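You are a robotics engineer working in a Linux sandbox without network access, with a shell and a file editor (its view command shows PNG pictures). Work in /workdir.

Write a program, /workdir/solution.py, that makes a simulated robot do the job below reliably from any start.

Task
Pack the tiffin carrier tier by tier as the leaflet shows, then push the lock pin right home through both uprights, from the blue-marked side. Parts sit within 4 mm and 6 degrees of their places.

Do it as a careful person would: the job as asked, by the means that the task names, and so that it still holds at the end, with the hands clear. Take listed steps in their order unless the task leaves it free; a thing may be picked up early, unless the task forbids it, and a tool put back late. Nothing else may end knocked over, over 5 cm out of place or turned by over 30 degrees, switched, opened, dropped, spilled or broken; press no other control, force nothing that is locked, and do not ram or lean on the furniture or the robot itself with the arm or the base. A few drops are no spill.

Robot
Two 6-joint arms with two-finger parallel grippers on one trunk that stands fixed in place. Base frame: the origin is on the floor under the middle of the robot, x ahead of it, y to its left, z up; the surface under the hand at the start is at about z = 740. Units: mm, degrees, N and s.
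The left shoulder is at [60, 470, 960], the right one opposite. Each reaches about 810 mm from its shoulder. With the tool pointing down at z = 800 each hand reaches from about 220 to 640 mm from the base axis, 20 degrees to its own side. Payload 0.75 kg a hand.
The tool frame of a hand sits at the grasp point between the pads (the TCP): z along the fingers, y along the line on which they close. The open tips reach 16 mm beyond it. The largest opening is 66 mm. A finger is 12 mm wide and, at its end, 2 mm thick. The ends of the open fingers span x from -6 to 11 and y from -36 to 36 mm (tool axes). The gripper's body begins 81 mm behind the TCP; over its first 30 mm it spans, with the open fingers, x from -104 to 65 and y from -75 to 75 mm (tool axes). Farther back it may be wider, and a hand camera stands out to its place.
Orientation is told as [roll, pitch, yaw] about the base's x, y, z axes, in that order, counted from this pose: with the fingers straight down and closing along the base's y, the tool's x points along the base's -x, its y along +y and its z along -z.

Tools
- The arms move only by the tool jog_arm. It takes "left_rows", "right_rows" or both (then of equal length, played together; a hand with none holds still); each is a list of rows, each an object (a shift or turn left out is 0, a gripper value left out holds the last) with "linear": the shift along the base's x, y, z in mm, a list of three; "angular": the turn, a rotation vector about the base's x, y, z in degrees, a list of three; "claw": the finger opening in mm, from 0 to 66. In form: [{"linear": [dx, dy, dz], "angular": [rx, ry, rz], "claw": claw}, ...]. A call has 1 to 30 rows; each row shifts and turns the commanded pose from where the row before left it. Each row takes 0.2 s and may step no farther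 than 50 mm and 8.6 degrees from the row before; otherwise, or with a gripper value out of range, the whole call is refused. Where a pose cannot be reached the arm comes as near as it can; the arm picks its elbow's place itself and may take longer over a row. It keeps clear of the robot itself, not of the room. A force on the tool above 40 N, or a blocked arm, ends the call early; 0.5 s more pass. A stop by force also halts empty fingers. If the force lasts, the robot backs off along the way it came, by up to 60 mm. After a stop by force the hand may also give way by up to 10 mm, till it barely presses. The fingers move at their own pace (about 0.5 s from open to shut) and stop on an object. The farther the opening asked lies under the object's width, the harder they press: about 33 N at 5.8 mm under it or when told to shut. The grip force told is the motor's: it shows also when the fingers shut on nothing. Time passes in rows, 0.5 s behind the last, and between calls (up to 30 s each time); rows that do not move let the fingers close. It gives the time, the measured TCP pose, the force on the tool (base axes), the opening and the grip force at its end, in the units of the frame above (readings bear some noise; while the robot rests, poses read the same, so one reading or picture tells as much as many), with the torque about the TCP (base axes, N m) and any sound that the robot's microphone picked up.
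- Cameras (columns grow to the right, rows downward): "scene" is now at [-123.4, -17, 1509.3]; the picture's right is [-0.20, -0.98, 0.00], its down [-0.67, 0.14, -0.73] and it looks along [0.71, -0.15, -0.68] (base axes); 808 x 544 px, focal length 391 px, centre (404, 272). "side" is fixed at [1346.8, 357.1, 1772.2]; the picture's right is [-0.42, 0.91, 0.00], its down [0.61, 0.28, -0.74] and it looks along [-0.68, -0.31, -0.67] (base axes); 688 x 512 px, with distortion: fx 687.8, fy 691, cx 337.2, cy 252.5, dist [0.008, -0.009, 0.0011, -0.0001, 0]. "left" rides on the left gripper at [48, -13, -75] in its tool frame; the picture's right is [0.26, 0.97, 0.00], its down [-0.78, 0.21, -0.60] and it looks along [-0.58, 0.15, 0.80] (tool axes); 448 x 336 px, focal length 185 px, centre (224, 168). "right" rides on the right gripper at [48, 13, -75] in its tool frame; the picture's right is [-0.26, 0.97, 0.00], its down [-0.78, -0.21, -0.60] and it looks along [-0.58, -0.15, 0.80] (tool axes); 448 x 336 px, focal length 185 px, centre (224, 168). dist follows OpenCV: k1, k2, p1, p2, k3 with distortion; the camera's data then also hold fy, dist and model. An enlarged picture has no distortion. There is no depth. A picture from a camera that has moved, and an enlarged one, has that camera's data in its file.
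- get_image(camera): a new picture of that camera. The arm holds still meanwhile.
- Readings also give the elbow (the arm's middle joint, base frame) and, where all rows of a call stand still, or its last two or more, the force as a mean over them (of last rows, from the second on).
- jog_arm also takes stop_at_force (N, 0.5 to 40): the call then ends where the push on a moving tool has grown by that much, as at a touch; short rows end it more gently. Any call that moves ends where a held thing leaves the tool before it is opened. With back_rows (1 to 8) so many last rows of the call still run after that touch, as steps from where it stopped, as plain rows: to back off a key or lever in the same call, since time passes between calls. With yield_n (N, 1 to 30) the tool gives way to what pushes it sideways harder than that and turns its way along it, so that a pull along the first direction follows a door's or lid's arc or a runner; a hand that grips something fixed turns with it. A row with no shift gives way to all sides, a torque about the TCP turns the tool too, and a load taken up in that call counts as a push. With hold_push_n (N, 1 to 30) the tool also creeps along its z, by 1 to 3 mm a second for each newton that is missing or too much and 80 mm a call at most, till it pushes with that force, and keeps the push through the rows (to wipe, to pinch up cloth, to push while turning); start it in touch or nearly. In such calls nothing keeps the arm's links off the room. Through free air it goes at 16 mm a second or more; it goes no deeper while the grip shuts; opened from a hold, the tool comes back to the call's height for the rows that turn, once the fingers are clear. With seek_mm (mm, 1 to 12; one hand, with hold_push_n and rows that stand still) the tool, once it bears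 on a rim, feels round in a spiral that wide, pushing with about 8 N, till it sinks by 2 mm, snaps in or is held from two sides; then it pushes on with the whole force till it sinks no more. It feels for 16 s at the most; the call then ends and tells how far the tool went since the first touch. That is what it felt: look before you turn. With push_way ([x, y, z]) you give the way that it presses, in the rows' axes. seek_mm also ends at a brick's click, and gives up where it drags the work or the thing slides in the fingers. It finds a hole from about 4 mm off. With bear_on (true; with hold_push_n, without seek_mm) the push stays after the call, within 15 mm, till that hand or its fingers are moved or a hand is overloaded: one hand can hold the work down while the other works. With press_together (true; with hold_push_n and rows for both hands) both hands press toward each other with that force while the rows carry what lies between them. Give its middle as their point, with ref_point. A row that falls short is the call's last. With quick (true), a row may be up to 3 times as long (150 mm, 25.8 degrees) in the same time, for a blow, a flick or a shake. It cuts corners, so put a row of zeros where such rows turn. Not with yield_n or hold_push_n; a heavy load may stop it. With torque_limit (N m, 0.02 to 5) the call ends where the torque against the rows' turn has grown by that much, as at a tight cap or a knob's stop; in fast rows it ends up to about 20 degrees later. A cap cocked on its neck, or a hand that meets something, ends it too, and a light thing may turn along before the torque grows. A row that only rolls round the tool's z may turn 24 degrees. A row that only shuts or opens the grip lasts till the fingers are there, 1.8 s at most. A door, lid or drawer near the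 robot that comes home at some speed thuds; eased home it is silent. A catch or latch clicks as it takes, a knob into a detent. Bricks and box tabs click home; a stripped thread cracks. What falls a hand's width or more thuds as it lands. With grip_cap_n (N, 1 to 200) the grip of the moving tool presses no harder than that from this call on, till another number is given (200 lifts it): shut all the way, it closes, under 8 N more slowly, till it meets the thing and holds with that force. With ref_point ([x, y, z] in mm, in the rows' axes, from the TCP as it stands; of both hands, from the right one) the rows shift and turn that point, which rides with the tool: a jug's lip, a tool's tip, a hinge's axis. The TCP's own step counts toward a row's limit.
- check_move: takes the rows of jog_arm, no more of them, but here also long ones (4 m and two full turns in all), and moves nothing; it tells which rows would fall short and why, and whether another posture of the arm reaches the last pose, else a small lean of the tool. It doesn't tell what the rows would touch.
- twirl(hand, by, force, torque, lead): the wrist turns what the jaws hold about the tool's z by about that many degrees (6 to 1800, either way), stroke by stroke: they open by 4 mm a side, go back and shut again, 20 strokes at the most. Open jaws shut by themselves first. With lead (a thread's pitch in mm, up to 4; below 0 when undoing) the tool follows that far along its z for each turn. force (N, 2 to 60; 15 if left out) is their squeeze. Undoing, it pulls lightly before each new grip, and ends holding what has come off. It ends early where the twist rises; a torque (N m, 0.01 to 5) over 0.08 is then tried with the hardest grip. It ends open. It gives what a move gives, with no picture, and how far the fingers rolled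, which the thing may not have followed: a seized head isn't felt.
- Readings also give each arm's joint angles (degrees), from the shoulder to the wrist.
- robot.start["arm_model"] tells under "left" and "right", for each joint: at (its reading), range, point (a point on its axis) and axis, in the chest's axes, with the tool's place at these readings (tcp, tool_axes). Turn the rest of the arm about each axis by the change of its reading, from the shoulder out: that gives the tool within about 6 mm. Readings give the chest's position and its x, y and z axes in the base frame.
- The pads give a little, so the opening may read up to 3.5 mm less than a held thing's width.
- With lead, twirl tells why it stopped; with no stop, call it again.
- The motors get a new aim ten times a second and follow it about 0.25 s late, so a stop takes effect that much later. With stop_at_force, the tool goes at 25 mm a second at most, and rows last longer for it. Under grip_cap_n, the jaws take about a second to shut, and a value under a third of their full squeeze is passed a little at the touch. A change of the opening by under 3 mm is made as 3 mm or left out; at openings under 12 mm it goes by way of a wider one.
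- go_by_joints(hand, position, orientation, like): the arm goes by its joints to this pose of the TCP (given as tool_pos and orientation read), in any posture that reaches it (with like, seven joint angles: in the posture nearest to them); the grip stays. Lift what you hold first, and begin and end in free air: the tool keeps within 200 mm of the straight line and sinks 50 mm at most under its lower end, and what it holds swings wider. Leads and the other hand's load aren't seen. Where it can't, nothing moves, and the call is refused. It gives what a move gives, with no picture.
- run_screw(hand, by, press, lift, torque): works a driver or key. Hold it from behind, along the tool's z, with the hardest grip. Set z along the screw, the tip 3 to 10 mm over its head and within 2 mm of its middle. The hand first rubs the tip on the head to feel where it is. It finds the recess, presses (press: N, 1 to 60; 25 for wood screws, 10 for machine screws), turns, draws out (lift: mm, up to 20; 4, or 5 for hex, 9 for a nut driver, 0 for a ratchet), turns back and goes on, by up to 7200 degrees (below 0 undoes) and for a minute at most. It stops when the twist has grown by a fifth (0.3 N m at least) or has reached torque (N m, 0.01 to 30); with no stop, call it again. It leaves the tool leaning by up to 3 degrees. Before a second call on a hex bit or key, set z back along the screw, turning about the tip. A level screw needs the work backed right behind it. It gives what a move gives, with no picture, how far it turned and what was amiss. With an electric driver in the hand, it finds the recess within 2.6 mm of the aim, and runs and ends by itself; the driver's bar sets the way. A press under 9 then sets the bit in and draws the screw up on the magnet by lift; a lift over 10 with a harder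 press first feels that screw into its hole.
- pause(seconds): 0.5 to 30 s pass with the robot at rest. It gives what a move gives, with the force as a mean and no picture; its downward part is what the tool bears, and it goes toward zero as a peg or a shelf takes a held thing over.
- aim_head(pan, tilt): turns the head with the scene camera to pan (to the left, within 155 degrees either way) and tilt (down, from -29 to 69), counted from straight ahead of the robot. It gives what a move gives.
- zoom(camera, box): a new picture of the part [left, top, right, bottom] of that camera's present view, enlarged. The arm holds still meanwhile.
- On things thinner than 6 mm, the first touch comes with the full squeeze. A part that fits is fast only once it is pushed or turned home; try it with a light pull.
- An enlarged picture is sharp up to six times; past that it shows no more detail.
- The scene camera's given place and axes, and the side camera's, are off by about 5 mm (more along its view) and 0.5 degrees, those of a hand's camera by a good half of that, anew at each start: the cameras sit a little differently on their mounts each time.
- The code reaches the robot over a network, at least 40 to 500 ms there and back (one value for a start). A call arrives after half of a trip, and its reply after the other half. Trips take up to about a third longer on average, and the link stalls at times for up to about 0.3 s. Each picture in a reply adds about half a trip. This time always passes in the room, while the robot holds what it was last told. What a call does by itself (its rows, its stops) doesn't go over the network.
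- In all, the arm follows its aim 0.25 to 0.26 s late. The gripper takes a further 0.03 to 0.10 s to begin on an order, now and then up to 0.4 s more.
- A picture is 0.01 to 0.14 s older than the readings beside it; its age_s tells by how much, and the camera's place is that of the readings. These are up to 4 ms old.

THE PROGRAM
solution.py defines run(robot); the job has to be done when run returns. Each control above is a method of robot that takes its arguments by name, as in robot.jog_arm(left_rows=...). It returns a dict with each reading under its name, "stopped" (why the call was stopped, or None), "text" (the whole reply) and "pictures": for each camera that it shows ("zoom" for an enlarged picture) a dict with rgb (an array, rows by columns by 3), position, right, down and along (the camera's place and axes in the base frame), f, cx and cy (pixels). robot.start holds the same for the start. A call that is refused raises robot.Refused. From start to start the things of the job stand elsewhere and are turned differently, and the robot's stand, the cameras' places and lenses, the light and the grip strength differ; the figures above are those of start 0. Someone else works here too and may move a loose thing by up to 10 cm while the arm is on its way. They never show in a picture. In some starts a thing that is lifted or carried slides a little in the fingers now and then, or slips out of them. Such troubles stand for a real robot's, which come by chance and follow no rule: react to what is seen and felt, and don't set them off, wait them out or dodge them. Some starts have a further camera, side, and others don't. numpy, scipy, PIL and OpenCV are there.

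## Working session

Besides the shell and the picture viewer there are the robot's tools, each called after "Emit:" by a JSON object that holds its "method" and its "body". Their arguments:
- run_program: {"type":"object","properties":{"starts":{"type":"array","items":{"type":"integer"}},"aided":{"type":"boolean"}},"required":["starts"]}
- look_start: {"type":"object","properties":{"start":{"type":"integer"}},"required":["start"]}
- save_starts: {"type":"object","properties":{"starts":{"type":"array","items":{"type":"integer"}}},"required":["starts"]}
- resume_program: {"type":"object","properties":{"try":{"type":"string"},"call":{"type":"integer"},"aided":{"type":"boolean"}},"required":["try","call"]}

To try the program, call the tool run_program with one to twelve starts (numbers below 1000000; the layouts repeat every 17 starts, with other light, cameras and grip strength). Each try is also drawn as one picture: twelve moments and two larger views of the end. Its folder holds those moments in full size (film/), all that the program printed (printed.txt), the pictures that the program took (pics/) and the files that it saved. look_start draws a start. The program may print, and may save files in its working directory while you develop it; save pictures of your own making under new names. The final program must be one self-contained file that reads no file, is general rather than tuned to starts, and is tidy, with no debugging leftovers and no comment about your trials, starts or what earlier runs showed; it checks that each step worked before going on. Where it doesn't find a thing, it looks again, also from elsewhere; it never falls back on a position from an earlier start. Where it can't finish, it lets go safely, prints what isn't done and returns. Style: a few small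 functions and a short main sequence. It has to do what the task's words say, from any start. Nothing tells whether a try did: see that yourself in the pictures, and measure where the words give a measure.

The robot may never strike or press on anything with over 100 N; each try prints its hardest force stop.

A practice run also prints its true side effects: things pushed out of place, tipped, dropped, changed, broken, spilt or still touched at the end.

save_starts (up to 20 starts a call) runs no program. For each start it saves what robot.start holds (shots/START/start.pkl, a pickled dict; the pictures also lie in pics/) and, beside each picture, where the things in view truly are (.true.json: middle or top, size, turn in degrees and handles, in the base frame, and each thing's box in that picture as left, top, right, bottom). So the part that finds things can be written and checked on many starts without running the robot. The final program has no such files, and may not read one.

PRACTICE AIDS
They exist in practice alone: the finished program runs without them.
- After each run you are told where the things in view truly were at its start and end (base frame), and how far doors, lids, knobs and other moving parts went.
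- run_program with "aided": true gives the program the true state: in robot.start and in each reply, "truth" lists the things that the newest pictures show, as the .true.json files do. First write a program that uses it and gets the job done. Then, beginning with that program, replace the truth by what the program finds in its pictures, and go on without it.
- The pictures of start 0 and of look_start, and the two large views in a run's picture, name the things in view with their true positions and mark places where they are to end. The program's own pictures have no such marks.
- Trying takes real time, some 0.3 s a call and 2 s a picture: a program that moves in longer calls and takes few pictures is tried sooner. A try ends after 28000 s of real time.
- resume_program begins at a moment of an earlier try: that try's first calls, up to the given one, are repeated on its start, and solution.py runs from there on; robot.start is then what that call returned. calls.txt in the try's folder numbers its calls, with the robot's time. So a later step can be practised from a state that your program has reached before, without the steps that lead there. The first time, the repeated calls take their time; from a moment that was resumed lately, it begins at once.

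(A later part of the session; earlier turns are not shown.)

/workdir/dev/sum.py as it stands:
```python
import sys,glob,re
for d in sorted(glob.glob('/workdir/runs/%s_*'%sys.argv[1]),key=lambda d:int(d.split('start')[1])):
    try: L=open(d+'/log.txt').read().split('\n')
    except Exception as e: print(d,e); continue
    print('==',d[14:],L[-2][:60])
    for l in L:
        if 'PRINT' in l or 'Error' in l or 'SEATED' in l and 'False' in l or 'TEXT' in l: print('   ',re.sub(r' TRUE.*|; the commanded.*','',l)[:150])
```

Emit:
{"method": "run_program", "body": {"starts": [165,148,182,199,180,181,183,184,173,175], "aided": true}}

```text
start 165: the program ran to its end; ended at 1375 s after 740 calls; force stops 0; side effects: none; picture: runs/047_start165/film.png
truly, at the start (base frame, mm): tiffin frame middle [552.0, 115.0, 829.0], turned 178.0 degrees; green tier middle [388.0, 299.0, 773.0], turned -100.0 degrees; rice box middle [417.0, -23.0, 765.0], turned 93.0 degrees; rice box middle [637.0, -304.0, 763.0], turned -22.0 degrees; yellow tier middle [397.0, 548.0, 773.0], turned -86.0 degrees; chutney pot middle [419.0, 120.0, 757.0], turned -89.0 degrees; chutney pot middle [427.0, -134.0, 766.0], turned -90.0 degrees; chutney pot middle [427.0, -206.0, 766.0], turned -90.0 degrees; chutney pot middle [453.0, -389.0, 757.0], turned 29.0 degrees; red tier middle [589.0, 478.0, 773.0], turned 41.0 degrees; curry box middle [504.0, -101.0, 766.0], turned -90.0 degrees; curry box middle [504.0, -239.0, 766.0], turned -90.0 degrees; tiffin lid middle [578.0, 332.0, 762.0], turned -94.0 degrees; lock pin middle [363.0, -172.0, 761.0], turned 95.0 degrees; tier board middle [511.0, 411.0, 744.0], turned -94.0 degrees; pot board middle [475.0, -170.0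, 750.0], turned -90.0 degrees
truly, at the end (base frame, mm): tiffin frame middle [346.0, 37.0, 829.0], turned -120.0 degrees; green tier middle [347.0, 38.0, 768.0], turned -120.0 degrees; rice box middle [322.0, 52.0, 767.0], turned 60.0 degrees; rice box middle [371.0, 23.0, 767.0], turned -120.0 degrees; yellow tier middle [347.0, 37.0, 811.0], turned 60.0 degrees; chutney pot middle [356.0, 4.0, 810.0], turned -15.0 degrees; chutney pot middle [338.0, 71.0, 810.0], turned -45.0 degrees; chutney pot middle [313.0, 28.0, 810.0], turned 105.0 degrees; chutney pot middle [380.0, 46.0, 810.0], turned 42.0 degrees; red tier middle [346.0, 38.0, 854.0], turned -120.0 degrees; curry box middle [322.0, 52.0, 853.0], turned 60.0 degrees; curry box middle [373.0, 23.0, 853.0], turned -120.0 degrees; tiffin lid middle [347.0, 38.0, 886.0], turned -153.0 degrees; lock pin middle [343.0, 33.0, 903.0], turned -150.0 degrees
300 Looking again: the left arm was stopped: stopped in row 7 (left hand): the held thing left the tool; the commanded pose is now the measured one
740 The carrier is packed and locked.

start 148: the program ran to its end; ended at 1239 s after 714 calls; force stops 0; side effects: none; picture: runs/047_start148/film.png
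truly, at the start (base frame, mm): tiffin frame middle [552.0, 115.0, 829.0], turned 178.0 degrees; green tier middle [388.0, 299.0, 773.0], turned -100.0 degrees; rice box middle [417.0, -23.0, 765.0], turned 93.0 degrees; rice box middle [637.0, -304.0, 763.0], turned -22.0 degrees; yellow tier middle [397.0, 548.0, 773.0], turned -86.0 degrees; chutney pot middle [419.0, 120.0, 757.0], turned -89.0 degrees; chutney pot middle [427.0, -134.0, 766.0], turned -90.0 degrees; chutney pot middle [427.0, -206.0, 766.0], turned -90.0 degrees; chutney pot middle [453.0, -389.0, 757.0], turned 29.0 degrees; red tier middle [589.0, 478.0, 773.0], turned 41.0 degrees; curry box middle [504.0, -101.0, 766.0], turned -90.0 degrees; curry box middle [504.0, -239.0, 766.0], turned -90.0 degrees; tiffin lid middle [578.0, 332.0, 762.0], turned -94.0 degrees; lock pin middle [363.0, -172.0, 761.0], turned 95.0 degrees; pot board middle [475.0, -170.0, 750.0], turned -90.0 degrees; tier board middle [511.0, 411.0, 744.0], turned -94.0 degrees
truly, at the end (base frame, mm): tiffin frame middle [348.0, 40.0, 829.0], turned -105.0 degrees; green tier middle [348.0, 39.0, 768.0], turned -105.0 degrees; rice box middle [320.0, 46.0, 767.0], turned 76.0 degrees; rice box middle [377.0, 32.0, 767.0], turned -105.0 degrees; yellow tier middle [348.0, 39.0, 811.0], turned 75.0 degrees; chutney pot middle [366.0, 8.0, 810.0], turned -45.0 degrees; chutney pot middle [331.0, 68.0, 810.0], turned -31.0 degrees; chutney pot middle [318.0, 22.0, 810.0], turned -176.0 degrees; chutney pot middle [377.0, 56.0, 810.0], turned 58.0 degrees; red tier middle [348.0, 39.0, 854.0], turned -105.0 degrees; curry box middle [320.0, 46.0, 853.0], turned 75.0 degrees; curry box middle [377.0, 31.0, 853.0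], turned -105.0 degrees; tiffin lid middle [348.0, 39.0, 886.0], turned -140.0 degrees; lock pin middle [347.0, 34.0, 903.0], turned -83.0 degrees
714 The carrier is packed and locked.

start 182: the program ran to its end; ended at 1277 s after 747 calls; force stops 0; side effects: none; picture: runs/047_start182/film.png
truly, at the start (base frame, mm): tiffin frame middle [552.0, 115.0, 829.0], turned 178.0 degrees; green tier middle [388.0, 299.0, 773.0], turned -100.0 degrees; rice box middle [417.0, -23.0, 765.0], turned 93.0 degrees; rice box middle [637.0, -304.0, 763.0], turned -22.0 degrees; yellow tier middle [397.0, 548.0, 773.0], turned -86.0 degrees; chutney pot middle [419.0, 120.0, 757.0], turned -89.0 degrees; chutney pot middle [427.0, -134.0, 766.0], turned -90.0 degrees; chutney pot middle [427.0, -206.0, 766.0], turned -90.0 degrees; chutney pot middle [453.0, -389.0, 757.0], turned 29.0 degrees; red tier middle [589.0, 478.0, 773.0], turned 41.0 degrees; curry box middle [504.0, -101.0, 766.0], turned -90.0 degrees; curry box middle [504.0, -239.0, 766.0], turned -90.0 degrees; tiffin lid middle [578.0, 332.0, 762.0], turned -94.0 degrees; lock pin middle [363.0, -172.0, 761.0], turned 95.0 degrees; pot board middle [475.0, -170.0, 750.0], turned -90.0 degrees; tier board middle [511.0, 411.0, 744.0], turned -94.0 degrees
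truly, at the end (base frame, mm): tiffin frame middle [348.0, 42.0, 829.0], turned -104.0 degrees; green tier middle [349.0, 43.0, 768.0], turned -104.0 degrees; rice box middle [320.0, 50.0, 767.0], turned 76.0 degrees; rice box middle [377.0, 35.0, 767.0], turned -104.0 degrees; yellow tier middle [349.0, 43.0, 811.0], turned 76.0 degrees; chutney pot middle [368.0, 14.0, 810.0], turned -42.0 degrees; chutney pot middle [320.0, 26.0, 810.0], turned 61.0 degrees; chutney pot middle [332.0, 72.0, 810.0], turned -29.0 degrees; chutney pot middle [378.0, 61.0, 810.0], turned 62.0 degrees; red tier middle [349.0, 42.0, 854.0], turned -104.0 degrees; curry box middle [322.0, 49.0, 853.0], turned 75.0 degrees; curry box middle [379.0, 35.0, 853.0], turned -103.0 degrees; tiffin lid middle [349.0, 43.0, 886.0], turned -138.0 degrees; lock pin middle [346.0, 37.0, 903.0], turned -128.0 degrees
708 Looking again: the lock pin cannot be lined up
747 The carrier is packed and locked.

start 199: the program ran to its end; ended at 1795 s after 829 calls; force stops 0; side effects: none; picture: runs/047_start199/film.png
truly, at the start (base frame, mm): tiffin frame middle [552.0, 115.0, 829.0], turned 178.0 degrees; green tier middle [388.0, 299.0, 773.0], turned -100.0 degrees; rice box middle [417.0, -23.0, 765.0], turned 93.0 degrees; rice box middle [637.0, -304.0, 763.0], turned -22.0 degrees; yellow tier middle [397.0, 548.0, 773.0], turned -86.0 degrees; chutney pot middle [419.0, 120.0, 757.0], turned -89.0 degrees; chutney pot middle [427.0, -134.0, 766.0], turned -90.0 degrees; chutney pot middle [427.0, -206.0, 766.0], turned -90.0 degrees; chutney pot middle [453.0, -389.0, 757.0], turned 29.0 degrees; red tier middle [589.0, 478.0, 773.0], turned 41.0 degrees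; curry box middle [504.0, -101.0, 766.0], turned -90.0 degrees; curry box middle [504.0, -239.0, 766.0], turned -90.0 degrees; tiffin lid middle [578.0, 332.0, 762.0], turned -94.0 degrees; lock pin middle [363.0, -172.0, 761.0], turned 95.0 degrees; pot board middle [475.0, -170.0, 750.0], turned -90.0 degrees; tier board middle [511.0, 411.0, 744.0], turned -94.0 degrees
truly, at the end (base frame, mm): tiffin frame middle [352.0, 38.0, 829.0], turned -120.0 degrees; green tier middle [352.0, 38.0, 768.0], turned -119.0 degrees; rice box middle [326.0, 53.0, 767.0], turned 61.0 degrees; rice box middle [377.0, 23.0, 767.0], turned -119.0 degrees; yellow tier middle [351.0, 37.0, 811.0], turned 60.0 degrees; chutney pot middle [362.0, 4.0, 810.0], turned -148.0 degrees; chutney pot middle [384.0, 46.0, 810.0], turned -104.0 degrees; chutney pot middle [318.0, 30.0, 810.0], turned 31.0 degrees; chutney pot middle [342.0, 70.0, 810.0], turned 107.0 degrees; red tier middle [351.0, 37.0, 854.0], turned -120.0 degrees; curry box middle [327.0, 51.0, 853.0], turned 60.0 degrees; curry box middle [378.0, 22.0, 853.0], turned -120.0 degrees; tiffin lid middle [352.0, 37.0, 886.0], turned -108.0 degrees; lock pin middle [349.0, 33.0, 903.0], turned -69.0 degrees
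829 The carrier is packed and locked.

start 180: the program ran to its end; ended at 1359 s after 780 calls; force stops 0; side effects: none; picture: runs/047_start180/film.png
truly, at the start (base frame, mm): tiffin frame middle [560.0, -58.0, 829.0], turned 146.0 degrees; green tier middle [376.0, 165.0, 773.0], turned 169.0 degrees; rice box middle [370.0, -151.0, 757.0], turned 177.0 degrees; rice box middle [645.0, -438.0, 762.0], turned -51.0 degrees; yellow tier middle [349.0, 342.0, 773.0], turned 89.0 degrees; chutney pot middle [363.0, 8.0, 757.0], turned -20.0 degrees; chutney pot middle [417.0, -306.0, 766.0], turned 178.0 degrees; chutney pot middle [495.0, -369.0, 766.0], turned 1.0 degrees; chutney pot middle [344.0, -498.0, 757.0], turned 127.0 degrees; red tier middle [554.0, 330.0, 773.0], turned 40.0 degrees; curry box middle [504.0, -251.0, 766.0], turned -90.0 degrees; curry box middle [512.0, -494.0, 762.0], turned 96.0 degrees; tiffin lid middle [540.0, 185.0, 762.0], turned -95.0 degrees; lock pin middle [363.0, -322.0, 761.0], turned 91.0 degrees; pot board middle [475.0, -320.0, 750.0], turned -90.0 degrees; tier board middle [475.0, 265.0, 744.0], turned -95.0 degrees
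truly, at the end (base frame, mm): tiffin frame middle [358.0, -37.0, 829.0], turned -121.0 degrees; green tier middle [358.0, -38.0, 768.0], turned 59.0 degrees; rice box middle [383.0, -53.0, 767.0], turned -121.0 degrees; rice box middle [332.0, -22.0, 767.0], turned 59.0 degrees; yellow tier middle [359.0, -37.0, 811.0], turned 60.0 degrees; chutney pot middle [367.0, -70.0, 810.0], turned -21.0 degrees; chutney pot middle [392.0, -29.0, 810.0], turned 178.0 degrees; chutney pot middle [325.0, -46.0, 810.0], turned 172.0 degrees; chutney pot middle [350.0, -4.0, 810.0], turned 172.0 degrees; red tier middle [360.0, -36.0, 854.0], turned -120.0 degrees; curry box middle [383.0, -52.0, 853.0], turned -120.0 degrees; curry box middle [334.0, -22.0, 853.0], turned 59.0 degrees; tiffin lid middle [359.0, -37.0, 886.0], turned -126.0 degrees; lock pin middle [356.0, -42.0, 903.0], turned -149.0 degrees
456 Looking again: the chutney pot is not seated
652 Looking again: the right arm was stopped: stopped in row 6 (right hand): the held thing left the tool; the commanded pose is now the measured one
780 The carrier is packed and locked.

start 181: the program ran to its end; ended at 1230 s after 626 calls; force stops 0; side effects: none; picture: runs/047_start181/film.png
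truly, at the start (base frame, mm): tiffin frame middle [435.0, 51.0, 829.0], turned 164.0 degrees; green tier middle [351.0, 246.0, 773.0], turned 42.0 degrees; rice box middle [534.0, -201.0, 766.0], turned -90.0 degrees; rice box middle [534.0, -339.0, 766.0], turned -90.0 degrees; yellow tier middle [360.0, 392.0, 773.0], turned -48.0 degrees; chutney pot middle [578.0, -57.0, 757.0], turned -75.0 degrees; chutney pot middle [377.0, -234.0, 766.0], turned -90.0 degrees; chutney pot middle [377.0, -306.0, 766.0], turned -90.0 degrees; chutney pot middle [686.0, -359.0, 757.0], turned -97.0 degrees; red tier middle [506.0, 383.0, 773.0], turned 42.0 degrees; curry box middle [454.0, -201.0, 766.0], turned -90.0 degrees; curry box middle [372.0, -468.0, 757.0], turned 173.0 degrees; tiffin lid middle [497.0, 237.0, 762.0], turned -93.0 degrees; lock pin middle [313.0, -272.0, 761.0], turned 93.0 degrees; tier board middle [429.0, 315.0, 744.0], turned -93.0 degrees; pot board middle [425.0, -270.0, 750.0], turned -90.0 degrees
truly, at the end (base frame, mm): tiffin frame middle [336.0, -6.0, 829.0], turned -120.0 degrees; green tier middle [336.0, -7.0, 768.0], turned -120.0 degrees; rice box middle [311.0, 9.0, 767.0], turned 60.0 degrees; rice box middle [361.0, -21.0, 767.0], turned -120.0 degrees; yellow tier middle [337.0, -6.0, 811.0], turned -120.0 degrees; chutney pot middle [346.0, -38.0, 810.0], turned -120.0 degrees; chutney pot middle [371.0, 2.0, 810.0], turned -90.0 degrees; chutney pot middle [304.0, -14.0, 810.0], turned 75.0 degrees; chutney pot middle [327.0, 27.0, 810.0], turned -7.0 degrees; red tier middle [337.0, -6.0, 854.0], turned -119.0 degrees; curry box middle [363.0, -21.0, 853.0], turned -119.0 degrees; curry box middle [311.0, 8.0, 853.0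], turned 61.0 degrees; tiffin lid middle [337.0, -6.0, 886.0], turned -124.0 degrees; lock pin middle [334.0, -11.0, 903.0], turned -149.0 degrees
626 The carrier is packed and locked.

start 183: the program ran to its end; ended at 1036 s after 623 calls; force stops 0; side effects: none; picture: runs/047_start183/film.png
truly, at the start (base frame, mm): tiffin frame middle [461.0, 28.0, 829.0], turned -63.0 degrees; green tier middle [352.0, 237.0, 773.0], turned 45.0 degrees; rice box middle [566.0, -240.0, 766.0], turned -160.0 degrees; rice box middle [589.0, -360.0, 764.0], turned 175.0 degrees; yellow tier middle [352.0, 383.0, 773.0], turned -45.0 degrees; chutney pot middle [245.0, -249.0, 757.0], turned -11.0 degrees; chutney pot middle [377.0, -234.0, 766.0], turned -90.0 degrees; chutney pot middle [394.0, -312.0, 766.0], turned -180.0 degrees; chutney pot middle [332.0, -140.0, 766.0], turned -22.0 degrees; red tier middle [498.0, 383.0, 773.0], turned 45.0 degrees; curry box middle [454.0, -201.0, 766.0], turned -90.0 degrees; curry box middle [454.0, -339.0, 766.0], turned -90.0 degrees; tiffin lid middle [498.0, 237.0, 762.0], turned -90.0 degrees; lock pin middle [313.0, -272.0, 761.0], turned 92.0 degrees; pot board middle [425.0, -270.0, 750.0], turned -90.0 degrees; tier board middle [425.0, 310.0, 744.0], turned -90.0 degrees
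truly, at the end (base frame, mm): tiffin frame middle [326.0, -22.0, 829.0], turned -105.0 degrees; green tier middle [326.0, -23.0, 768.0], turned -104.0 degrees; rice box middle [354.0, -30.0, 767.0], turned -104.0 degrees; rice box middle [298.0, -15.0, 767.0], turned 75.0 degrees; yellow tier middle [326.0, -22.0, 811.0], turned -105.0 degrees; chutney pot middle [297.0, -39.0, 810.0], turned -26.0 degrees; chutney pot middle [309.0, 8.0, 810.0], turned -15.0 degrees; chutney pot middle [358.0, -5.0, 810.0], turned -162.0 degrees; chutney pot middle [342.0, -53.0, 810.0], turned -158.0 degrees; red tier middle [327.0, -23.0, 854.0], turned -105.0 degrees; curry box middle [298.0, -15.0, 853.0], turned 75.0 degrees; curry box middle [355.0, -29.0, 853.0], turned -104.0 degrees; tiffin lid middle [326.0, -23.0, 886.0], turned -134.0 degrees; lock pin middle [325.0, -28.0, 903.0], turned -136.0 degrees
623 The carrier is packed and locked.

start 184: the program ran to its end; ended at 1397 s after 816 calls; force stops 0; side effects: none; picture: runs/047_start184/film.png
truly, at the start (base frame, mm): tiffin frame middle [540.0, 52.0, 829.0], turned 91.0 degrees; green tier middle [399.0, 305.0, 773.0], turned 39.0 degrees; rice box middle [596.0, -146.0, 766.0], turned -90.0 degrees; rice box middle [597.0, -284.0, 766.0], turned -89.0 degrees; yellow tier middle [415.0, 450.0, 773.0], turned -51.0 degrees; chutney pot middle [328.0, 121.0, 757.0], turned -121.0 degrees; chutney pot middle [439.0, -180.0, 766.0], turned -89.0 degrees; chutney pot middle [439.0, -252.0, 766.0], turned -89.0 degrees; chutney pot middle [685.0, -284.0, 757.0], turned -174.0 degrees; red tier middle [560.0, 434.0, 773.0], turned 39.0 degrees; curry box middle [516.0, -147.0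, 766.0], turned -89.0 degrees; curry box middle [392.0, -425.0, 757.0], turned -146.0 degrees; tiffin lid middle [544.0, 289.0, 762.0], turned -96.0 degrees; lock pin middle [375.0, -219.0, 761.0], turned 93.0 degrees; pot board middle [487.0, -216.0, 750.0], turned -89.0 degrees
truly, at the end (base frame, mm): tiffin frame middle [347.0, -10.0, 829.0], turned -120.0 degrees; green tier middle [347.0, -10.0, 768.0], turned -120.0 degrees; rice box middle [321.0, 5.0, 767.0], turned 60.0 degrees; rice box middle [372.0, -24.0, 767.0], turned -120.0 degrees; yellow tier middle [347.0, -10.0, 811.0], turned -120.0 degrees; chutney pot middle [315.0, -19.0, 810.0], turned 179.0 degrees; chutney pot middle [338.0, 23.0, 810.0], turned -47.0 degrees; chutney pot middle [380.0, -1.0, 810.0], turned -90.0 degrees; chutney pot middle [356.0, -41.0, 810.0], turned 96.0 degrees; red tier middle [348.0, -9.0, 854.0], turned -120.0 degrees; curry box middle [322.0, 5.0, 853.0], turned 60.0 degrees; curry box middle [373.0, -24.0, 853.0], turned -120.0 degrees; tiffin lid middle [348.0, -10.0, 886.0], turned -110.0 degrees; lock pin middle [344.0, -14.0, 903.0], turned -154.0 degrees
311 Looking again: the right arm was stopped: stopped in row 9 (right hand): the held thing left the tool; the commanded pose is now the measured one
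436 Looking again: the chutney pot is not seated
724 Looking again: the left arm was stopped: stopped in row 9 (left hand): the held thing left the tool; the commanded pose is now the measured one
816 The carrier is packed and locked.

start 173: the program ran to its end; ended at 1364 s after 703 calls; force stops 0; side effects: none; picture: runs/047_start173/film.png
truly, at the start (base frame, mm): tiffin frame middle [490.0, -77.0, 829.0], turned 11.0 degrees; green tier middle [452.0, 177.0, 773.0], turned 47.0 degrees; rice box middle [634.0, -54.0, 757.0], turned 85.0 degrees; rice box middle [655.0, -413.0, 762.0], turned -174.0 degrees; yellow tier middle [446.0, 323.0, 773.0], turned -43.0 degrees; chutney pot middle [631.0, -324.0, 762.0], turned -22.0 degrees; chutney pot middle [427.0, -284.0, 766.0], turned -90.0 degrees; chutney pot middle [440.0, -344.0, 766.0], turned -2.0 degrees; chutney pot middle [665.0, -219.0, 757.0], turned 62.0 degrees; red tier middle [592.0, 329.0, 773.0], turned 47.0 degrees; curry box middle [504.0, -251.0, 766.0], turned -90.0 degrees; curry box middle [464.0, -516.0, 757.0], turned -28.0 degrees; tiffin lid middle [598.0, 182.0, 762.0], turned -88.0 degrees; lock pin middle [363.0, -322.0, 761.0], turned 91.0 degrees; pot board middle [475.0, -320.0, 750.0], turned -90.0 degrees; tier board middle [522.0, 253.0, 744.0], turned -88.0 degrees
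truly, at the end (base frame, mm): tiffin frame middle [355.0, -44.0, 829.0], turned -89.0 degrees; green tier middle [356.0, -44.0, 768.0], turned 90.0 degrees; rice box middle [385.0, -44.0, 767.0], turned -90.0 degrees; rice box middle [327.0, -43.0, 767.0], turned 90.0 degrees; yellow tier middle [356.0, -44.0, 811.0], turned -89.0 degrees; chutney pot middle [382.0, -67.0, 810.0], turned -77.0 degrees; chutney pot middle [332.0, -20.0, 810.0], turned -14.0 degrees; chutney pot middle [379.0, -19.0, 810.0], turned 30.0 degrees; chutney pot middle [333.0, -69.0, 810.0], turned -56.0 degrees; red tier middle [355.0, -44.0, 854.0], turned -89.0 degrees; curry box middle [384.0, -43.0, 853.0], turned -89.0 degrees; curry box middle [327.0, -45.0, 853.0], turned 91.0 degrees; tiffin lid middle [355.0, -45.0, 886.0], turned -132.0 degrees; lock pin middle [356.0, -50.0, 903.0], turned -118.0 degrees
703 The carrier is packed and locked.

start 175: the program ran to its end; ended at 1291 s after 784 calls; force stops 0; side effects: none; picture: runs/047_start175/film.png
truly, at the start (base frame, mm): tiffin frame middle [457.0, 74.0, 829.0], turned -19.0 degrees; green tier middle [360.0, 295.0, 773.0], turned 42.0 degrees; rice box middle [623.0, 106.0, 757.0], turned -74.0 degrees; rice box middle [689.0, -343.0, 757.0], turned 141.0 degrees; yellow tier middle [368.0, 440.0, 773.0], turned -48.0 degrees; chutney pot middle [316.0, -75.0, 757.0], turned -37.0 degrees; chutney pot middle [435.0, -169.0, 766.0], turned -88.0 degrees; chutney pot middle [437.0, -240.0, 766.0], turned -88.0 degrees; chutney pot middle [490.0, -448.0, 757.0], turned 171.0 degrees; red tier middle [514.0, 432.0, 773.0], turned 42.0 degrees; curry box middle [512.0, -133.0, 766.0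], turned -89.0 degrees; curry box middle [528.0, -327.0, 766.0], turned 66.0 degrees; tiffin lid middle [506.0, 286.0, 762.0], turned -93.0 degrees; lock pin middle [372.0, -208.0, 761.0], turned 94.0 degrees; tier board middle [437.0, 363.0, 744.0], turned -93.0 degrees; pot board middle [484.0, -203.0, 750.0], turned -88.0 degrees
truly, at the end (base frame, mm): tiffin frame middle [360.0, 8.0, 829.0], turned -119.0 degrees; green tier middle [361.0, 7.0, 768.0], turned -119.0 degrees; rice box middle [336.0, 22.0, 767.0], turned 61.0 degrees; rice box middle [386.0, -7.0, 767.0], turned -119.0 degrees; yellow tier middle [360.0, 7.0, 811.0], turned -119.0 degrees; chutney pot middle [369.0, -23.0, 810.0], turned 163.0 degrees; chutney pot middle [327.0, -2.0, 810.0], turned 92.0 degrees; chutney pot middle [350.0, 41.0, 810.0], turned -28.0 degrees; chutney pot middle [394.0, 18.0, 810.0], turned -159.0 degrees; red tier middle [361.0, 7.0, 854.0], turned -119.0 degrees; curry box middle [386.0, -6.0, 853.0], turned -119.0 degrees; curry box middle [335.0, 22.0, 853.0], turned 60.0 degrees; tiffin lid middle [361.0, 8.0, 886.0], turned -138.0 degrees; lock pin middle [357.0, 3.0, 903.0], turned -94.0 degrees
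536 Looking again: the right arm was stopped: stopped in row 8 (right hand): the held thing left the tool; the commanded pose is now the measured one
784 The carrier is packed and locked.
```

```bash
cd /workdir && python3 dev/sum.py 047; python3 dev/drift.py 047; python3 dev/pin.py 047; cat dev/check.py
```

```text
== 047_start148 714 1239 END real 1345 cpu 212
    714 1239 PRINT The carrier is packed and locked.
== 047_start165 740 1375 END real 1434 cpu 235
    299  487 TEXT ['stopped in row 7 (left hand): the held thing left the tool
    300  488 PRINT Looking again: the left arm was stopped: stopped in row 7 (left hand): the held thing left the tool
    740 1375 PRINT The carrier is packed and locked.
== 047_start173 703 1363 END real 1344 cpu 198
    703 1363 PRINT The carrier is packed and locked.
== 047_start175 784 1291 END real 1397 cpu 213
    535  865 TEXT ['stopped in row 8 (right hand): the held thing left the tool
    536  866 PRINT Looking again: the right arm was stopped: stopped in row 8 (right hand): the held thing left the tool
    784 1291 PRINT The carrier is packed and locked.
== 047_start180 780 1359 END real 1441 cpu 237
    456  757 SEATED chutney pot False [-0.6  3.   0.1 -0.2  0.1 -0.1]
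    456  757 PRINT Looking again: the chutney pot is not seated
    651 1118 TEXT ['stopped in row 6 (right hand): the held thing left the tool
    652 1119 PRINT Looking again: the right arm was stopped: stopped in row 6 (right hand): the held thing left the tool
    780 1359 PRINT The carrier is packed and locked.
== 047_start181 626 1230 END real 1211 cpu 171
    626 1230 PRINT The carrier is packed and locked.
== 047_start182 747 1277 END real 1426 cpu 236
    708 1215 PRINT Looking again: the lock pin cannot be lined up
    747 1277 PRINT The carrier is packed and locked.
== 047_start183 623 1036 END real 1180 cpu 190
    623 1036 PRINT The carrier is packed and locked.
== 047_start184 816 1397 END real 1446 cpu 222
    310  472 TEXT ['stopped in row 9 (right hand): the held thing left the tool
    311  473 PRINT Looking again: the right arm was stopped: stopped in row 9 (right hand): the held thing left the tool
    436  707 SEATED chutney pot False [3.5 0.4 0.1 0.1 0.2 0.2]
    436  707 PRINT Looking again: the chutney pot is not seated
    723 1233 TEXT ['stopped in row 9 (left hand): the held thing left the tool
    724 1234 PRINT Looking again: the left arm was stopped: stopped in row 9 (left hand): the held thing left the tool
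    816 1397 PRINT The carrier is packed and locked.
== 047_start199 829 1794 END real 1614 cpu 224
    829 1794 PRINT The carrier is packed and locked.
80
last 2.8 first 2.8 believed 2.2 drift 0.0 curry box 047_start182
last 2.6 first 1.6 believed 1.8 drift 1.0 chutney pot 047_start183
last 2.4 first 2.4 believed 1.6 drift 0.0 chutney pot 047_start181
last 2.4 first 2.4 believed 1.1 drift 0.0 chutney pot 047_start199
last 2.3 first 2.3 believed 1.6 drift 0.0 curry box 047_start182
last 2.2 first 2.2 believed 1.4 drift 0.0 chutney pot 047_start173
last 2.1 first 2.1 believed 2.0 drift 0.0 chutney pot 047_start182
last 1.9 first 1.9 believed 0.3 drift 0.0 chutney pot 047_start199
last 1.9 first 1.9 believed 2.2 drift 0.0 chutney pot 047_start148
last 1.9 first 1.9 believed 1.7 drift 0.0 chutney pot 047_start183
last 1.8 first 1.8 believed 1.1 drift 0.0 chutney pot 047_start184
last 1.7 first 1.2 believed 1.6 drift 1.0 chutney pot 047_start199
last 1.7 first 1.7 believed 0.9 drift 0.0 chutney pot 047_start182
last 1.7 first 1.7 believed 1.2 drift 0.0 chutney pot 047_start175
last 1.6 first 1.6 believed 0.9 drift 0.0 curry box 047_start181
last 1.6 first 1.6 believed 0.4 drift 0.0 curry box 047_start184
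last 1.6 first 1.6 believed 0.8 drift 0.0 curry box 047_start173
last 1.5 first 1.5 believed 0.8 drift 0.0 curry box 047_start175
last 1.5 first 1.5 believed 0.6 drift 0.0 rice box 047_start175
last 1.5 first 1.5 believed 1.6 drift 0.0 chutney pot 047_start175
last 1.5 first 1.5 believed 1.0 drift 0.0 curry box 047_start175
last 1.5 first 1.5 believed 0.1 drift 0.0 rice box 047_start175
box 40 [[0.9, 1.6, 2.6], [0.9, 1.6, 2.6], [0.8, 1.3, 2.0], [0.0, 0.0, 1.6]]
pot 40 [[1.2, 2.1, 2.5], [1.2, 2.0, 2.4], [0.9, 1.7, 2.1], [0.0, 0.0, 1.0]]
11 mean -1.48 sd 0.54 tilts (array([90, 91]), array([10,  1]))
-1.1 047_start182 tilt 90 est 0.2 head d [2.2, 0.6] hand d [-0.3, -0.7] sc 0.71 0.79 miss 0.9 
-1.3 047_start148 tilt 90 est 0.1 head d [4.3, 0.5] hand d [-0.3, -0.7] sc 0.74 0.83 miss 0.8 
-1.5 047_start183 tilt 90 est 0.3 head d [1.2, 0.4] hand d [-0.3, -0.6] sc 0.88 0.84 miss 0.7 
-1.5 047_start180 tilt 90 est 0.2 head d [-0.2, 0.1] hand d [-0.2, -0.8] sc 0.84 0.73 miss 1.0 
-1.6 047_start181 tilt 90 est 0.2 head d [-0.9, 0.3] hand d [-0.3, -0.7] sc 0.8 0.86 miss 0.9 
-1.6 047_start175 tilt 90 est 0.3 head d [-0.8, 0.3] hand d [-0.2, -0.5] sc 0.88 0.85 miss 1.3 
-1.8 047_start184 tilt 90 est 0.2 head d [0.5, 0.3] hand d [0.0, -0.4] sc 0.76 0.81 miss 1.4 
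-2.0 047_start182 tilt 90 est 0.1 head d [3.6, 0.9] hand d [-0.3, -0.4] sc 0.76 0.8 miss 6.1 FAIL
-2.6 047_start199 tilt 90 est 0.3 head d [1.6, 0.0] hand d [-0.3, -0.4] sc 0.78 0.83 miss 1.1 
import sys,numpy as np
# rows: start; then x y z yaw for frame, green, rice x2, yellow, pot x4, red, curry x2, lid, pin
N='frame green rice rice yellow pot pot pot pot red curry curry lid pin'.split()
Z=dict(green=768,rice=767,yellow=811,pot=810,red=854,curry=853,lid=886,pin=903)
for l in sys.stdin:
    if not l.strip(): continue
    s,r=l.split(':'); v=np.array([[float(x) for x in p.split()] for p in r.split(';')]); f=v[0]; a=np.radians(f[3]); R=np.array([[np.cos(a),np.sin(a)],[-np.sin(a),np.cos(a)]])
    worst=(0,''); wa=(0,'')
    for n,p in zip(N[1:],v[1:]):
        q=R@(p[:2]-f[:2]); d=(p[3]-f[3]+90)%180-90
        t={'rice':(0,29.2*np.sign(q[1])),'curry':(0,29.2*np.sign(q[1])),'pot':24*np.sign(q),'pin':(5.5,0)}.get(n,(0,0))
        e=np.linalg.norm(np.r_[q-t,p[2]-Z[n]]); worst=max(worst,(e,n))
        if n not in('pot','lid','pin'): wa=max(wa,(abs(d),n))
        if n=='pin': pin=q
    print(s,'worst %.1f mm (%s), %.0f deg (%s); pin along %.1f'%(*worst,*wa,pin[0]))
```

```bash
cd /workdir && cat src/e_task.py | sed -n 1,420p
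```

```text
# ------------------------------------------------------------------- planning

# A seat is a pose on a holder (None is the table). The pauses are distances on the way in.
Seat = namedtuple('Seat', 'holder place pauses cost')
Plan = namedtuple('Plan', 'cost arm part grip seat')
BACK_OFF, HOVER, LIFT, ABOVE_FRAME = 75, 35, 25, UPRIGHT_TOP + 12
SEAT_Z = {GREEN.name: 4.0, YELLOW.name: 47.0, RED.name: 90.0, LID.name: 133.0}
PIN_HOME = pose(UPRIGHT_X + 1.5 + PIN_HEAD, 0, HOLE_Z, rz=180)
PIN_CLEAR, PIN_BEFORE_HOLES, PIN_THROUGH = 176, (160, 22), 12
PIN_PAUSES = (PIN_CLEAR, 160, 147, 100, 50, 22, 10, 9)
LEAFLET = (GREEN, RICE, YELLOW, POT, RED, CURRY, LID, PIN)


def seat_pose(seat, part, distance=0):
    """Where the part belongs, or so far before it. A seat in a tier makes up for half of that tier's offset."""
    if not seat.holder:
        return pose(z=distance) @ seat.place
    holder = seat.holder.pose()
    place = pose(*position(seat.holder.root().pose() - holder)[:2] / 2) @ holder @ seat.place
    return place @ pose(x=-distance) if part.kind is PIN else pose(z=distance) @ place


def seats_for(cell, kind):
    """The free places for this kind of part."""
    if kind is PIN:
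        return [Seat(cell.frame, PIN_HOME, PIN_PAUSES, 0)]
    if kind.name in SEAT_Z:
        holder, z = cell.frame, SEAT_Z[kind.name]
        places = [pose(z=z, rz=angle) for angle in range(0, 360, 15 if kind is LID else 180)]
    else:
        holder = cell.packed(*TIERS)[-1]
        z = SEAT_Z[holder.kind.name] + FLOOR_Z
        places = [pose(rz=angle) @ pose(0, BOX_KNOB_Y + 0.3, FLOOR_Z) for angle in (0, 180)]
    if kind is POT:
        places = [pose(x, y, FLOOR_Z, rz=angle) for x, y, angle in product((24, -24), (24, -24), range(0, 360, 15))]
    entry = ABOVE_FRAME - z
    pauses = (entry, entry - 20, 14) if kind in TIERS else (entry, 48, 22)
    taken = [position(inv(holder.pose()) @ part.pose()) for part in cell.packed(kind)]
    free = [place for place in places if all(norm(position(place) - other) > 20 for other in taken)]
    return [Seat(holder, place, pauses, 0) for place in free]


def stretch(arm, frames):
    """A rough cost for reaching these places."""
    distance = apart(frames, arm.stand())
    return np.where(distance < 760, (np.maximum(distance - 500, 0) / 55) ** 2, np.inf)


def carrying_strain(cell, part, frames):
    """About how hard it is to get the part to these poses."""
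    if part.holder:
        return part.holder.strain(frames @ inv(part.pose()) @ part.holder.pose(), reserve=0.4)
    return np.min([stretch(arm, part.pose()) + stretch(arm, frames) for arm in cell.arms], axis=0)


def table_seats(cell, part, cost, rest=0, movable=()):
    """A choice of free places on the bare table, with any heading, the cheapest first."""
    room = cell.view.room([part, *movable], obstacles(cell, part, *movable))
    places = TableView.GRID[::4, ::4][room[::4, ::4] > part.kind.blob[0]]
    if not len(places):
        return []
    frames = poses([(*place, TABLE, 0, 0, angle) for place in places for angle in range(-180, 180, 15)])
    frames = frames @ part.shape.resting(rest)
    outline = part.shape.points[::len(part.shape.points) // 80]
    gaps = room[cell.view.cells(apply(frames, outline))].min(1)
    costs = np.where(gaps > 8, cost(frames) + (np.maximum(20 - gaps, 0) / 9) ** 2, np.inf)
    totals = costs + carrying_strain(cell, part, frames)
    choice = np.argsort(totals)[np.unique(np.geomspace(1, max(np.isfinite(totals).sum(), 1), 1000).astype(int)) - 1]
    return [Seat(None, frames[i], (40, 20), costs[i]) for i in sorted(choice, key=costs.item) if totals[i] < np.inf]


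def obstacles(cell, *ignored):
    """Points on all things but these parts."""
    return np.vstack([cell.fences] + [apply(part.pose(), part.shape.points)
                                      for part in cell.known() if part not in ignored])


def clearance(arm, tool, opening, points):
    """The room that the gripper and forearm have from the points, the boards and the robot's trunk."""
    hand = hand_shape(round(opening))
    near = apply(inv(tool), points)
    near = near[(abs(near - (-25, 0, -110)) < (115, 100, 150)).all(1)]
    _, fore, _, _ = links(arm.shoulder, np.nan_to_num(arm.joints_at(tool)))
    along = apply(inv(fore), points)
    along[:, 0] -= np.clip(along[:, 0], 0, FOREARM)
    x, _, z = apply(tool, hand.corners[hand.corners[:, 2] < 0]).min(0)
    return min(hand.distance(near), norm(along, axis=1).min(initial=np.inf) - 40, z - TABLE - 9, x - TRUNK_X)


def crowding(arm, tools, opening, points):
    """A cost for too little room at these tool poses."""
    room = 10
    for tool in tools:
        room = min(room, clearance(arm, tool, opening, points))
        if room < 1:
            return np.inf
    return ((10 - room) / 3.5) ** 2


def backed_off(tools, distance):
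    """Tool poses drawn back so far, midway between straight up and along the fingers, in the plane of the pads."""
    way = (0, 0, 1) - tools[..., :3, 2] - tools[..., 2:3, 1] * tools[..., :3, 1]
    return poses(np.concatenate([distance * way / norm(way, axis=-1, keepdims=True), 0 * way], -1)) @ tools


def taking_strain(arm, tools):
    """The strain of taking a part with these tool poses; more at the edge of the range, and where it just failed."""
    def total(reserve):
        at, lifted, backed = (arm.strain(stage, reserve)
                              for stage in (tools, pose(z=LIFT) @ tools, backed_off(tools, BACK_OFF)))
        return np.maximum(at, lifted) + 0.2 * backed

    failed = sum(norm(position((tools - miss) @ arm.camera.mount), axis=-1) < 30 for miss in arm.misses)
    return np.minimum(total(1), total(0.3) + 6) + 6 * failed


def taking_crowding(plan, points):
    tools = [backed_off(plan.part.pose() @ plan.grip.tool, distance) for distance in (0, 30, BACK_OFF)]
    return crowding(plan.arm, tools + [pose(z=70) @ tools[-1]], plan.grip.width + 16, points)


def putting_crowding(plan, points):
    entry, near, home = (seat_pose(plan.seat, plan.part, distance) @ plan.grip.tool
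                         for distance in plan.seat.pauses[:2] + (0,))
    tools = [home, *between(home, near, 28), *between(near, plan.arm.within_reach(entry, 0.7), 40)]
    return crowding(plan.arm, tools, plan.grip.width + 10, points)


def swing(arm, starts, ends):
    """About how far a load tilts on the way between these tool poses, as a leaning hand rolls round."""
    roll = np.radians(arm.joints_at(ends)[..., 5] - arm.joints_at(starts)[..., 5])
    return np.degrees(np.arccos(np.clip(-starts[..., 2, 2], -1, 1))) * (1 - np.cos(roll / 2))


def options(arm, part, seats, taking):
    """All plans within this arm's reach; their cost leaves out the room around the hand."""
    in_hand = taking and part.holder is arm
    grips = part.kind.grips + part.kind.fallen_grips * part.fallen
    if in_hand:
        grips = [Grip(inv(part.pose()) @ arm.pose(), part.held_width, 0)]
    tools, _, costs = map(np.array, zip(*grips))
    if taking and not in_hand:
        costs = costs + taking_strain(arm, part.pose() @ tools)
    usable = np.flatnonzero(np.isfinite(costs))
    if not seats or not len(usable):
        return []
    costs, tools = costs[usable, None] + [seat.cost for seat in seats], tools[usable, None]
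    for share in (0, 1):
        ends = np.array([seat_pose(seat, part, seat.pauses[1] * share) for seat in seats]) @ tools
        costs = costs + arm.strain(ends, reserve=0.4 if in_hand else 1) / 2
    if part.kind is FRAME:
        costs[swing(arm, part.pose() @ tools, ends) > (20 if in_hand else 18)] = np.inf
    return [Plan(costs[g, s], arm, part, grips[usable[g]], seats[s]) for g, s in np.argwhere(np.isfinite(costs))]


def choose(cell, parts, seats, arms=None, taking=True):
    """The least awkward way to take one of the parts to one of the seats, or None."""
    plans = [plan for part in parts for arm in arms or ([part.holder] if part.holder else cell.arms)
             for plan in options(arm, part, seats, taking)]
    points = {part: obstacles(cell, part) for part in parts}
    best, limit, known = None, np.inf, {}
    for plan in sorted(plans, key=lambda plan: plan.cost):
        cost = plan.cost
        if cost > limit:
            break
        ends = [(taking_crowding, plan.part.pose())] * (taking and not plan.part.holder)
        for crowded, place in ends + [(putting_crowding, seat_pose(plan.seat, plan.part))]:
            key = crowded, plan.arm, plan.part, ((place @ plan.grip.tool).round(2) + 0).tobytes()
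            if cost < limit:
                known[key] = known[key] if key in known else crowded(plan, points[plan.part])
                cost += known[key]
        if cost < limit:
            best, limit = plan._replace(cost=cost), cost - 0.1
    return best


def aside(cell, parts, cost, rests=(0,)):
    """The best way to put one of the parts on a free spot of the table, or None."""
    plans = [choose(cell, [part], table_seats(cell, part, cost, rest)) for part, rest in product(parts, rests)]
    return min(filter(None, plans), key=lambda plan: plan.cost, default=None)


def out_of_way(cell, parts, frame):
    """The best way to stand one of the parts well off this place of the frame, yet near it."""
    return aside(cell, parts, lambda frames: np.where(apart(frames, frame) < 170, np.inf,
                                                      ((apart(frames, frame) - 260) / 80) ** 2))


def frame_cost(cell, frames):
    """How hard packing is with the frame here: both arms have to reach it, the right one its blue side."""
    left, right = (apart(frames, arm.stand()) for arm in cell.arms)
    turned = abs((heading(frames) + 105 + 180) % 360 - 180)
    pin_entry_x = (frames @ pose(x=260))[..., 0, 3]
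    excess = [(left - 580) / 25, (right - 525) / 25, (turned - 15) / 12, (205 - pin_entry_x) / 12]
    return (np.maximum(excess, 0) ** 2).sum(0)


def frame_plan(cell):
    """A move towards having the empty frame where it is easy to pack, or None if it can stay."""
    def in_way(frames):
        return np.array([apart(frames, part.pose()) < 85 + part.shape.radius for part in small])

    frame, held, small = cell.frame, cell.held(), cell.known(RICE, CURRY, POT)
    stands = frame is not held and lean(frame.pose()) < 2
    worth = frame_cost(cell, frame.pose()) - 2 - 2 * frame.moves if stands else np.inf
    if worth < 0:
        return None
    if frame is not held:
        seats = table_seats(cell, frame, lambda frames: frame_cost(cell, frames) + 1.5 * in_way(frames).sum(0),
                            movable=small)
        if not seats or seats[0].cost > worth:
            return None
        blocking = [held] if held else [part for part, blocks in zip(small, in_way(seats[0].place)) if blocks]
        plan = out_of_way(cell, blocking, seats[0].place)
        if plan or held:
            return plan
    seats = table_seats(cell, frame, lambda frames: frame_cost(cell, frames))
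    return choose(cell, [frame], [seat for seat in seats if seat.cost < worth])


def righting_plan(cell, parts):
    """The way to tip a fallen part until it sinks onto its foot, or else to lay it with its knob towards an arm."""
    def cost(frames):
        middle, knob = (np.array([apart(frames @ pose(z=z), arm.stand()) for arm in cell.arms]) for z in (0, 100))
        return (((middle - 430) / 80) ** 2 + (knob - middle + 100) / 40).min(0)

    return next(filter(None, (aside(cell, parts, cost, (rest, -rest)) for rest in (38, 90, 145))), None)


def packing_plan(cell, kind):
    """The way to pack one more of this kind: straight, or by way of the table for another hand or grip."""
    def second_move(frames):
        costs = [plan.cost + np.minimum(taking_strain(plan.arm, frames @ plan.grip.tool), 6 + stretch(plan.arm, frames))
                 for plan in seconds]
        return np.where(apart(frames, cell.frame.pose()) < 150, np.inf, np.min(costs, axis=0))

    loose = cell.loose(kind)
    parts = [cell.held()] if cell.held() else [part for part in loose if in_frame(cell, part.pose())] or loose
    if all(part.fallen for part in parts):
        return righting_plan(cell, parts)
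    parts, seats = [part for part in parts if not part.fallen], seats_for(cell, kind)
    straight = choose(cell, parts, seats)
    if straight and straight.cost < 5:
        return straight
    seconds = list(filter(None, (choose(cell, parts[:1], seats, [arm], taking=False) for arm in cell.arms)))
    detour = aside(cell, parts, second_move) if seconds else None
    if detour and (not straight or detour.cost + 2 + 3 * detour.part.moves < straight.cost):
        return detour
    return straight


def next_plan(cell, kind):
    held = cell.held()
    plan = None if cell.packed(GREEN) else frame_plan(cell)
    if not plan and held and held.kind is not kind:
        return out_of_way(cell, [held], cell.frame.pose())
    return plan or packing_plan(cell, kind)


# --------------------------------------------------------------------- moving

def in_frame(cell, place, reach=70):
    return cell.frame.known and not cell.frame.holder and apart(place, cell.frame.pose()) < reach


def pin_gap(cell, part):
    """How far from home a pin is whose head lies about in line with the holes; infinite for anything else."""
    if not part or part.kind is not PIN or not cell.frame.known:
        return np.inf
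    x, y, z = position(inv(cell.frame.pose() @ PIN_HOME) @ part.pose())
    return -x if x < 20 and np.hypot(y, z) < 30 else np.inf


def withdraw(cell, arm, lift=0):
    """Draw the hand and its load straight out of the frame; anywhere else, just lift them so far."""
    part = cell.held(arm)
    way = np.array([0.0, 0, lift])
    if in_frame(cell, arm.pose(), 110):
        lowest = part.foot()[2] if part else arm.pose()[2, 3] - FINGER_Z
        way[2] = max(lift, TABLE + ABOVE_FRAME - lowest)
    if pin_gap(cell, part) < PIN_CLEAR:
        way = position(cell.frame.pose() @ PIN_HOME @ pose(-PIN_CLEAR)) - position(part.pose())
    if norm(way) > 8:
        arm.move(pose(*way) @ arm.pose(), step=6, free=False)


def raised(arm, tool, height):
    """The tool pose moved up so high, drawn in towards the shoulder as far as need be."""
    inward = np.r_[arm.shoulder[:2] - position(tool)[:2], 0]
    for share in (0, 0.02, 0.04, 0.06, 0.09, 0.12, 0.16, 0.2, 0.25, -0.1, -0.2):
        high = pose(*share * inward) @ pose(z=max(TABLE + height - tool[2, 3], 0)) @ tool
        if np.isfinite(arm.strain(high, reserve=0.3)):
            return high
    return tool


def arch(arm, goal, height):
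    """Postures that go straight up, across at that height, and straight down to the goal."""
    up, over = raised(arm, arm.pose(), height), raised(arm, goal, height)
    path = np.vstack([arm.joints_at(between(arm.pose(), up, 20)), joint_path(*arm.joints_at(np.array([up, over]))),
                      arm.joints_at(between(over, goal, 20))])
    return path[np.isfinite(path).all(1)]


def tightness(cell, arm, path, opening):
    """A cost for the room that the hand and its load lack along a path."""
    part = cell.held(arm)
    points, cost = obstacles(cell, part), 0
    for joints in path:
        tool = arm.pose_at(joints)
        room = clearance(arm, tool, opening, points)
        if part:
            load = tool @ inv(arm.pose()) @ part.pose()
            near = apply(inv(load), points)
            room = min(room, part.shape.distance(near[norm(near, axis=1) < part.shape.size + 25]),
                       apply(load, part.shape.corners)[:, 2].min() - TABLE)
        cost += max(22 - room, 0) + 5 * max(3 - room, 0)
    return cost


def travel(cell, arm, goal, opening=None):
    """Go to a tool pose in the lowest arch that clears all things, with the other arm parked."""
    if np.isinf(arm.strain(goal, reserve=0)):
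        raise Trouble('the %s arm cannot reach that far' % arm.hand)
    withdraw(cell, arm)
    best, least = None, np.inf
    for height in (100, 140, 190, 240, 280, 320) if cell.frame.known else (320,):
        if 0.15 * height < least:
            path = arch(arm, goal, height)
            cost = 0.15 * height + tightness(cell, arm, path, max(opening or 0, arm.opening))
            if cost < least:
                best, least = path, cost
    arm.follow(best)
    if opening:
        arm.claw(opening)


def park(cell, arm):
    """Take an arm out of the head camera's way; with a load, to above where that came from."""
    goal = pose(210, 600 * arm.side, TABLE + 350, rz=40 * arm.side) @ pose(ry=-10) @ DOWN
    if cell.held(arm):
        goal = raised(arm, arm.origin, 240 if in_frame(cell, arm.origin, 200) else 150)
    if arm.miss(goal) > 40:
        travel(cell, arm, goal)


# -------------------------------------------------------- taking and putting

def gripped(arm, part):
    """Whether the fingers have closed on something as wide as the part."""
    return max(1, part.held_width - 5) < arm.opening < part.held_width + 6


def check_hold(cell, part):
    """Measure how a part lies in the hand, where it may have slid."""
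    for shift, cameras in ((0.5, [part.holder.camera]), (4, [part.holder.camera, cell.head])):
        part.loosen(shift, 2.5 * shift)
        if gripped(part.holder, part) and any([cell.look(camera, part)[0] for camera in cameras]):
            return
    if not gripped(part.holder, part) or not cell.find_swung(part):
        raise Trouble('the %s is not seen in the hand' % part.kind.name)


def reach_for(cell, arm, part, grip, distance, tolerance):
    """Look at a part from the hand, then go to that distance from the grip on it."""
    part.loosen(0.3, 0.3)
    if cell.look(arm.camera, part) != [True]:
        cell.forget(part, refuted=distance == HOVER)
        raise Trouble('the %s is not under the hand' % part.kind.name)
    arm.settle(backed_off(part.pose() @ grip.tool, distance), tolerance)


def pick(cell, arm, part, grip):
    """Take a part. Fingers that meet something wider try again higher up; those that meet nothing, deeper."""
    part.held_width, wide, back = grip.width, grip.width + 16, 0
    park(cell, cell.arms[arm is cell.arms[0]])
    travel(cell, arm, backed_off(part.pose() @ grip.tool, BACK_OFF), opening=wide)
    if not arm.calibrated:
        cell.calibrate(arm)
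    for distance in (HOVER, 0):
        reach_for(cell, arm, part, grip, distance, 3)
    for _ in range(3):
        reach_for(cell, arm, part, grip, back, 1.6)
        arm.claw(0)
        if gripped(arm, part):
            arm.origin = arm.pose()
            part.set(part.pose(), 2, holder=arm)
            if pin_gap(cell, part) > PIN_THROUGH:
                withdraw(cell, arm, LIFT)
            return check_hold(cell, part)
        back += 1.7 if arm.opening > grip.width else -1.7
        arm.claw(wide)
    raise Trouble('the %s cannot be gripped' % part.kind.name)


def take(cell, arm, part, grip):
    """Pick a part. A miss is remembered, and a second one in a row casts doubt on the arm."""
    tool = part.pose() @ grip.tool
    try:
        pick(cell, arm, part, grip)
        arm.misses = []
    except Trouble:
        arm.oriented, arm.misses = not arm.misses, arm.misses + [tool]
        raise


def tool_for(arm, part, seat, distance):
    return seat_pose(seat, part, distance) @ inv(part.pose()) @ arm.pose()


def watch(cell, arm, part, seat, shift):
    """Measure the part against the frame and its top tier, which may all have shifted that much; True if seen."""
    marks = [cell.frame] + cell.packed(*TIERS)[-1:] if seat.holder else []
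    for thing in marks[:1] + [part]:
        thing.loosen(shift, 1.5 * shift)
    things = marks + [part]
    for thing, *seen in zip(things, cell.look(arm.camera, *things), cell.look(cell.head, *things)):
        if marks and not any(seen) and (thing is part or False in seen):
```

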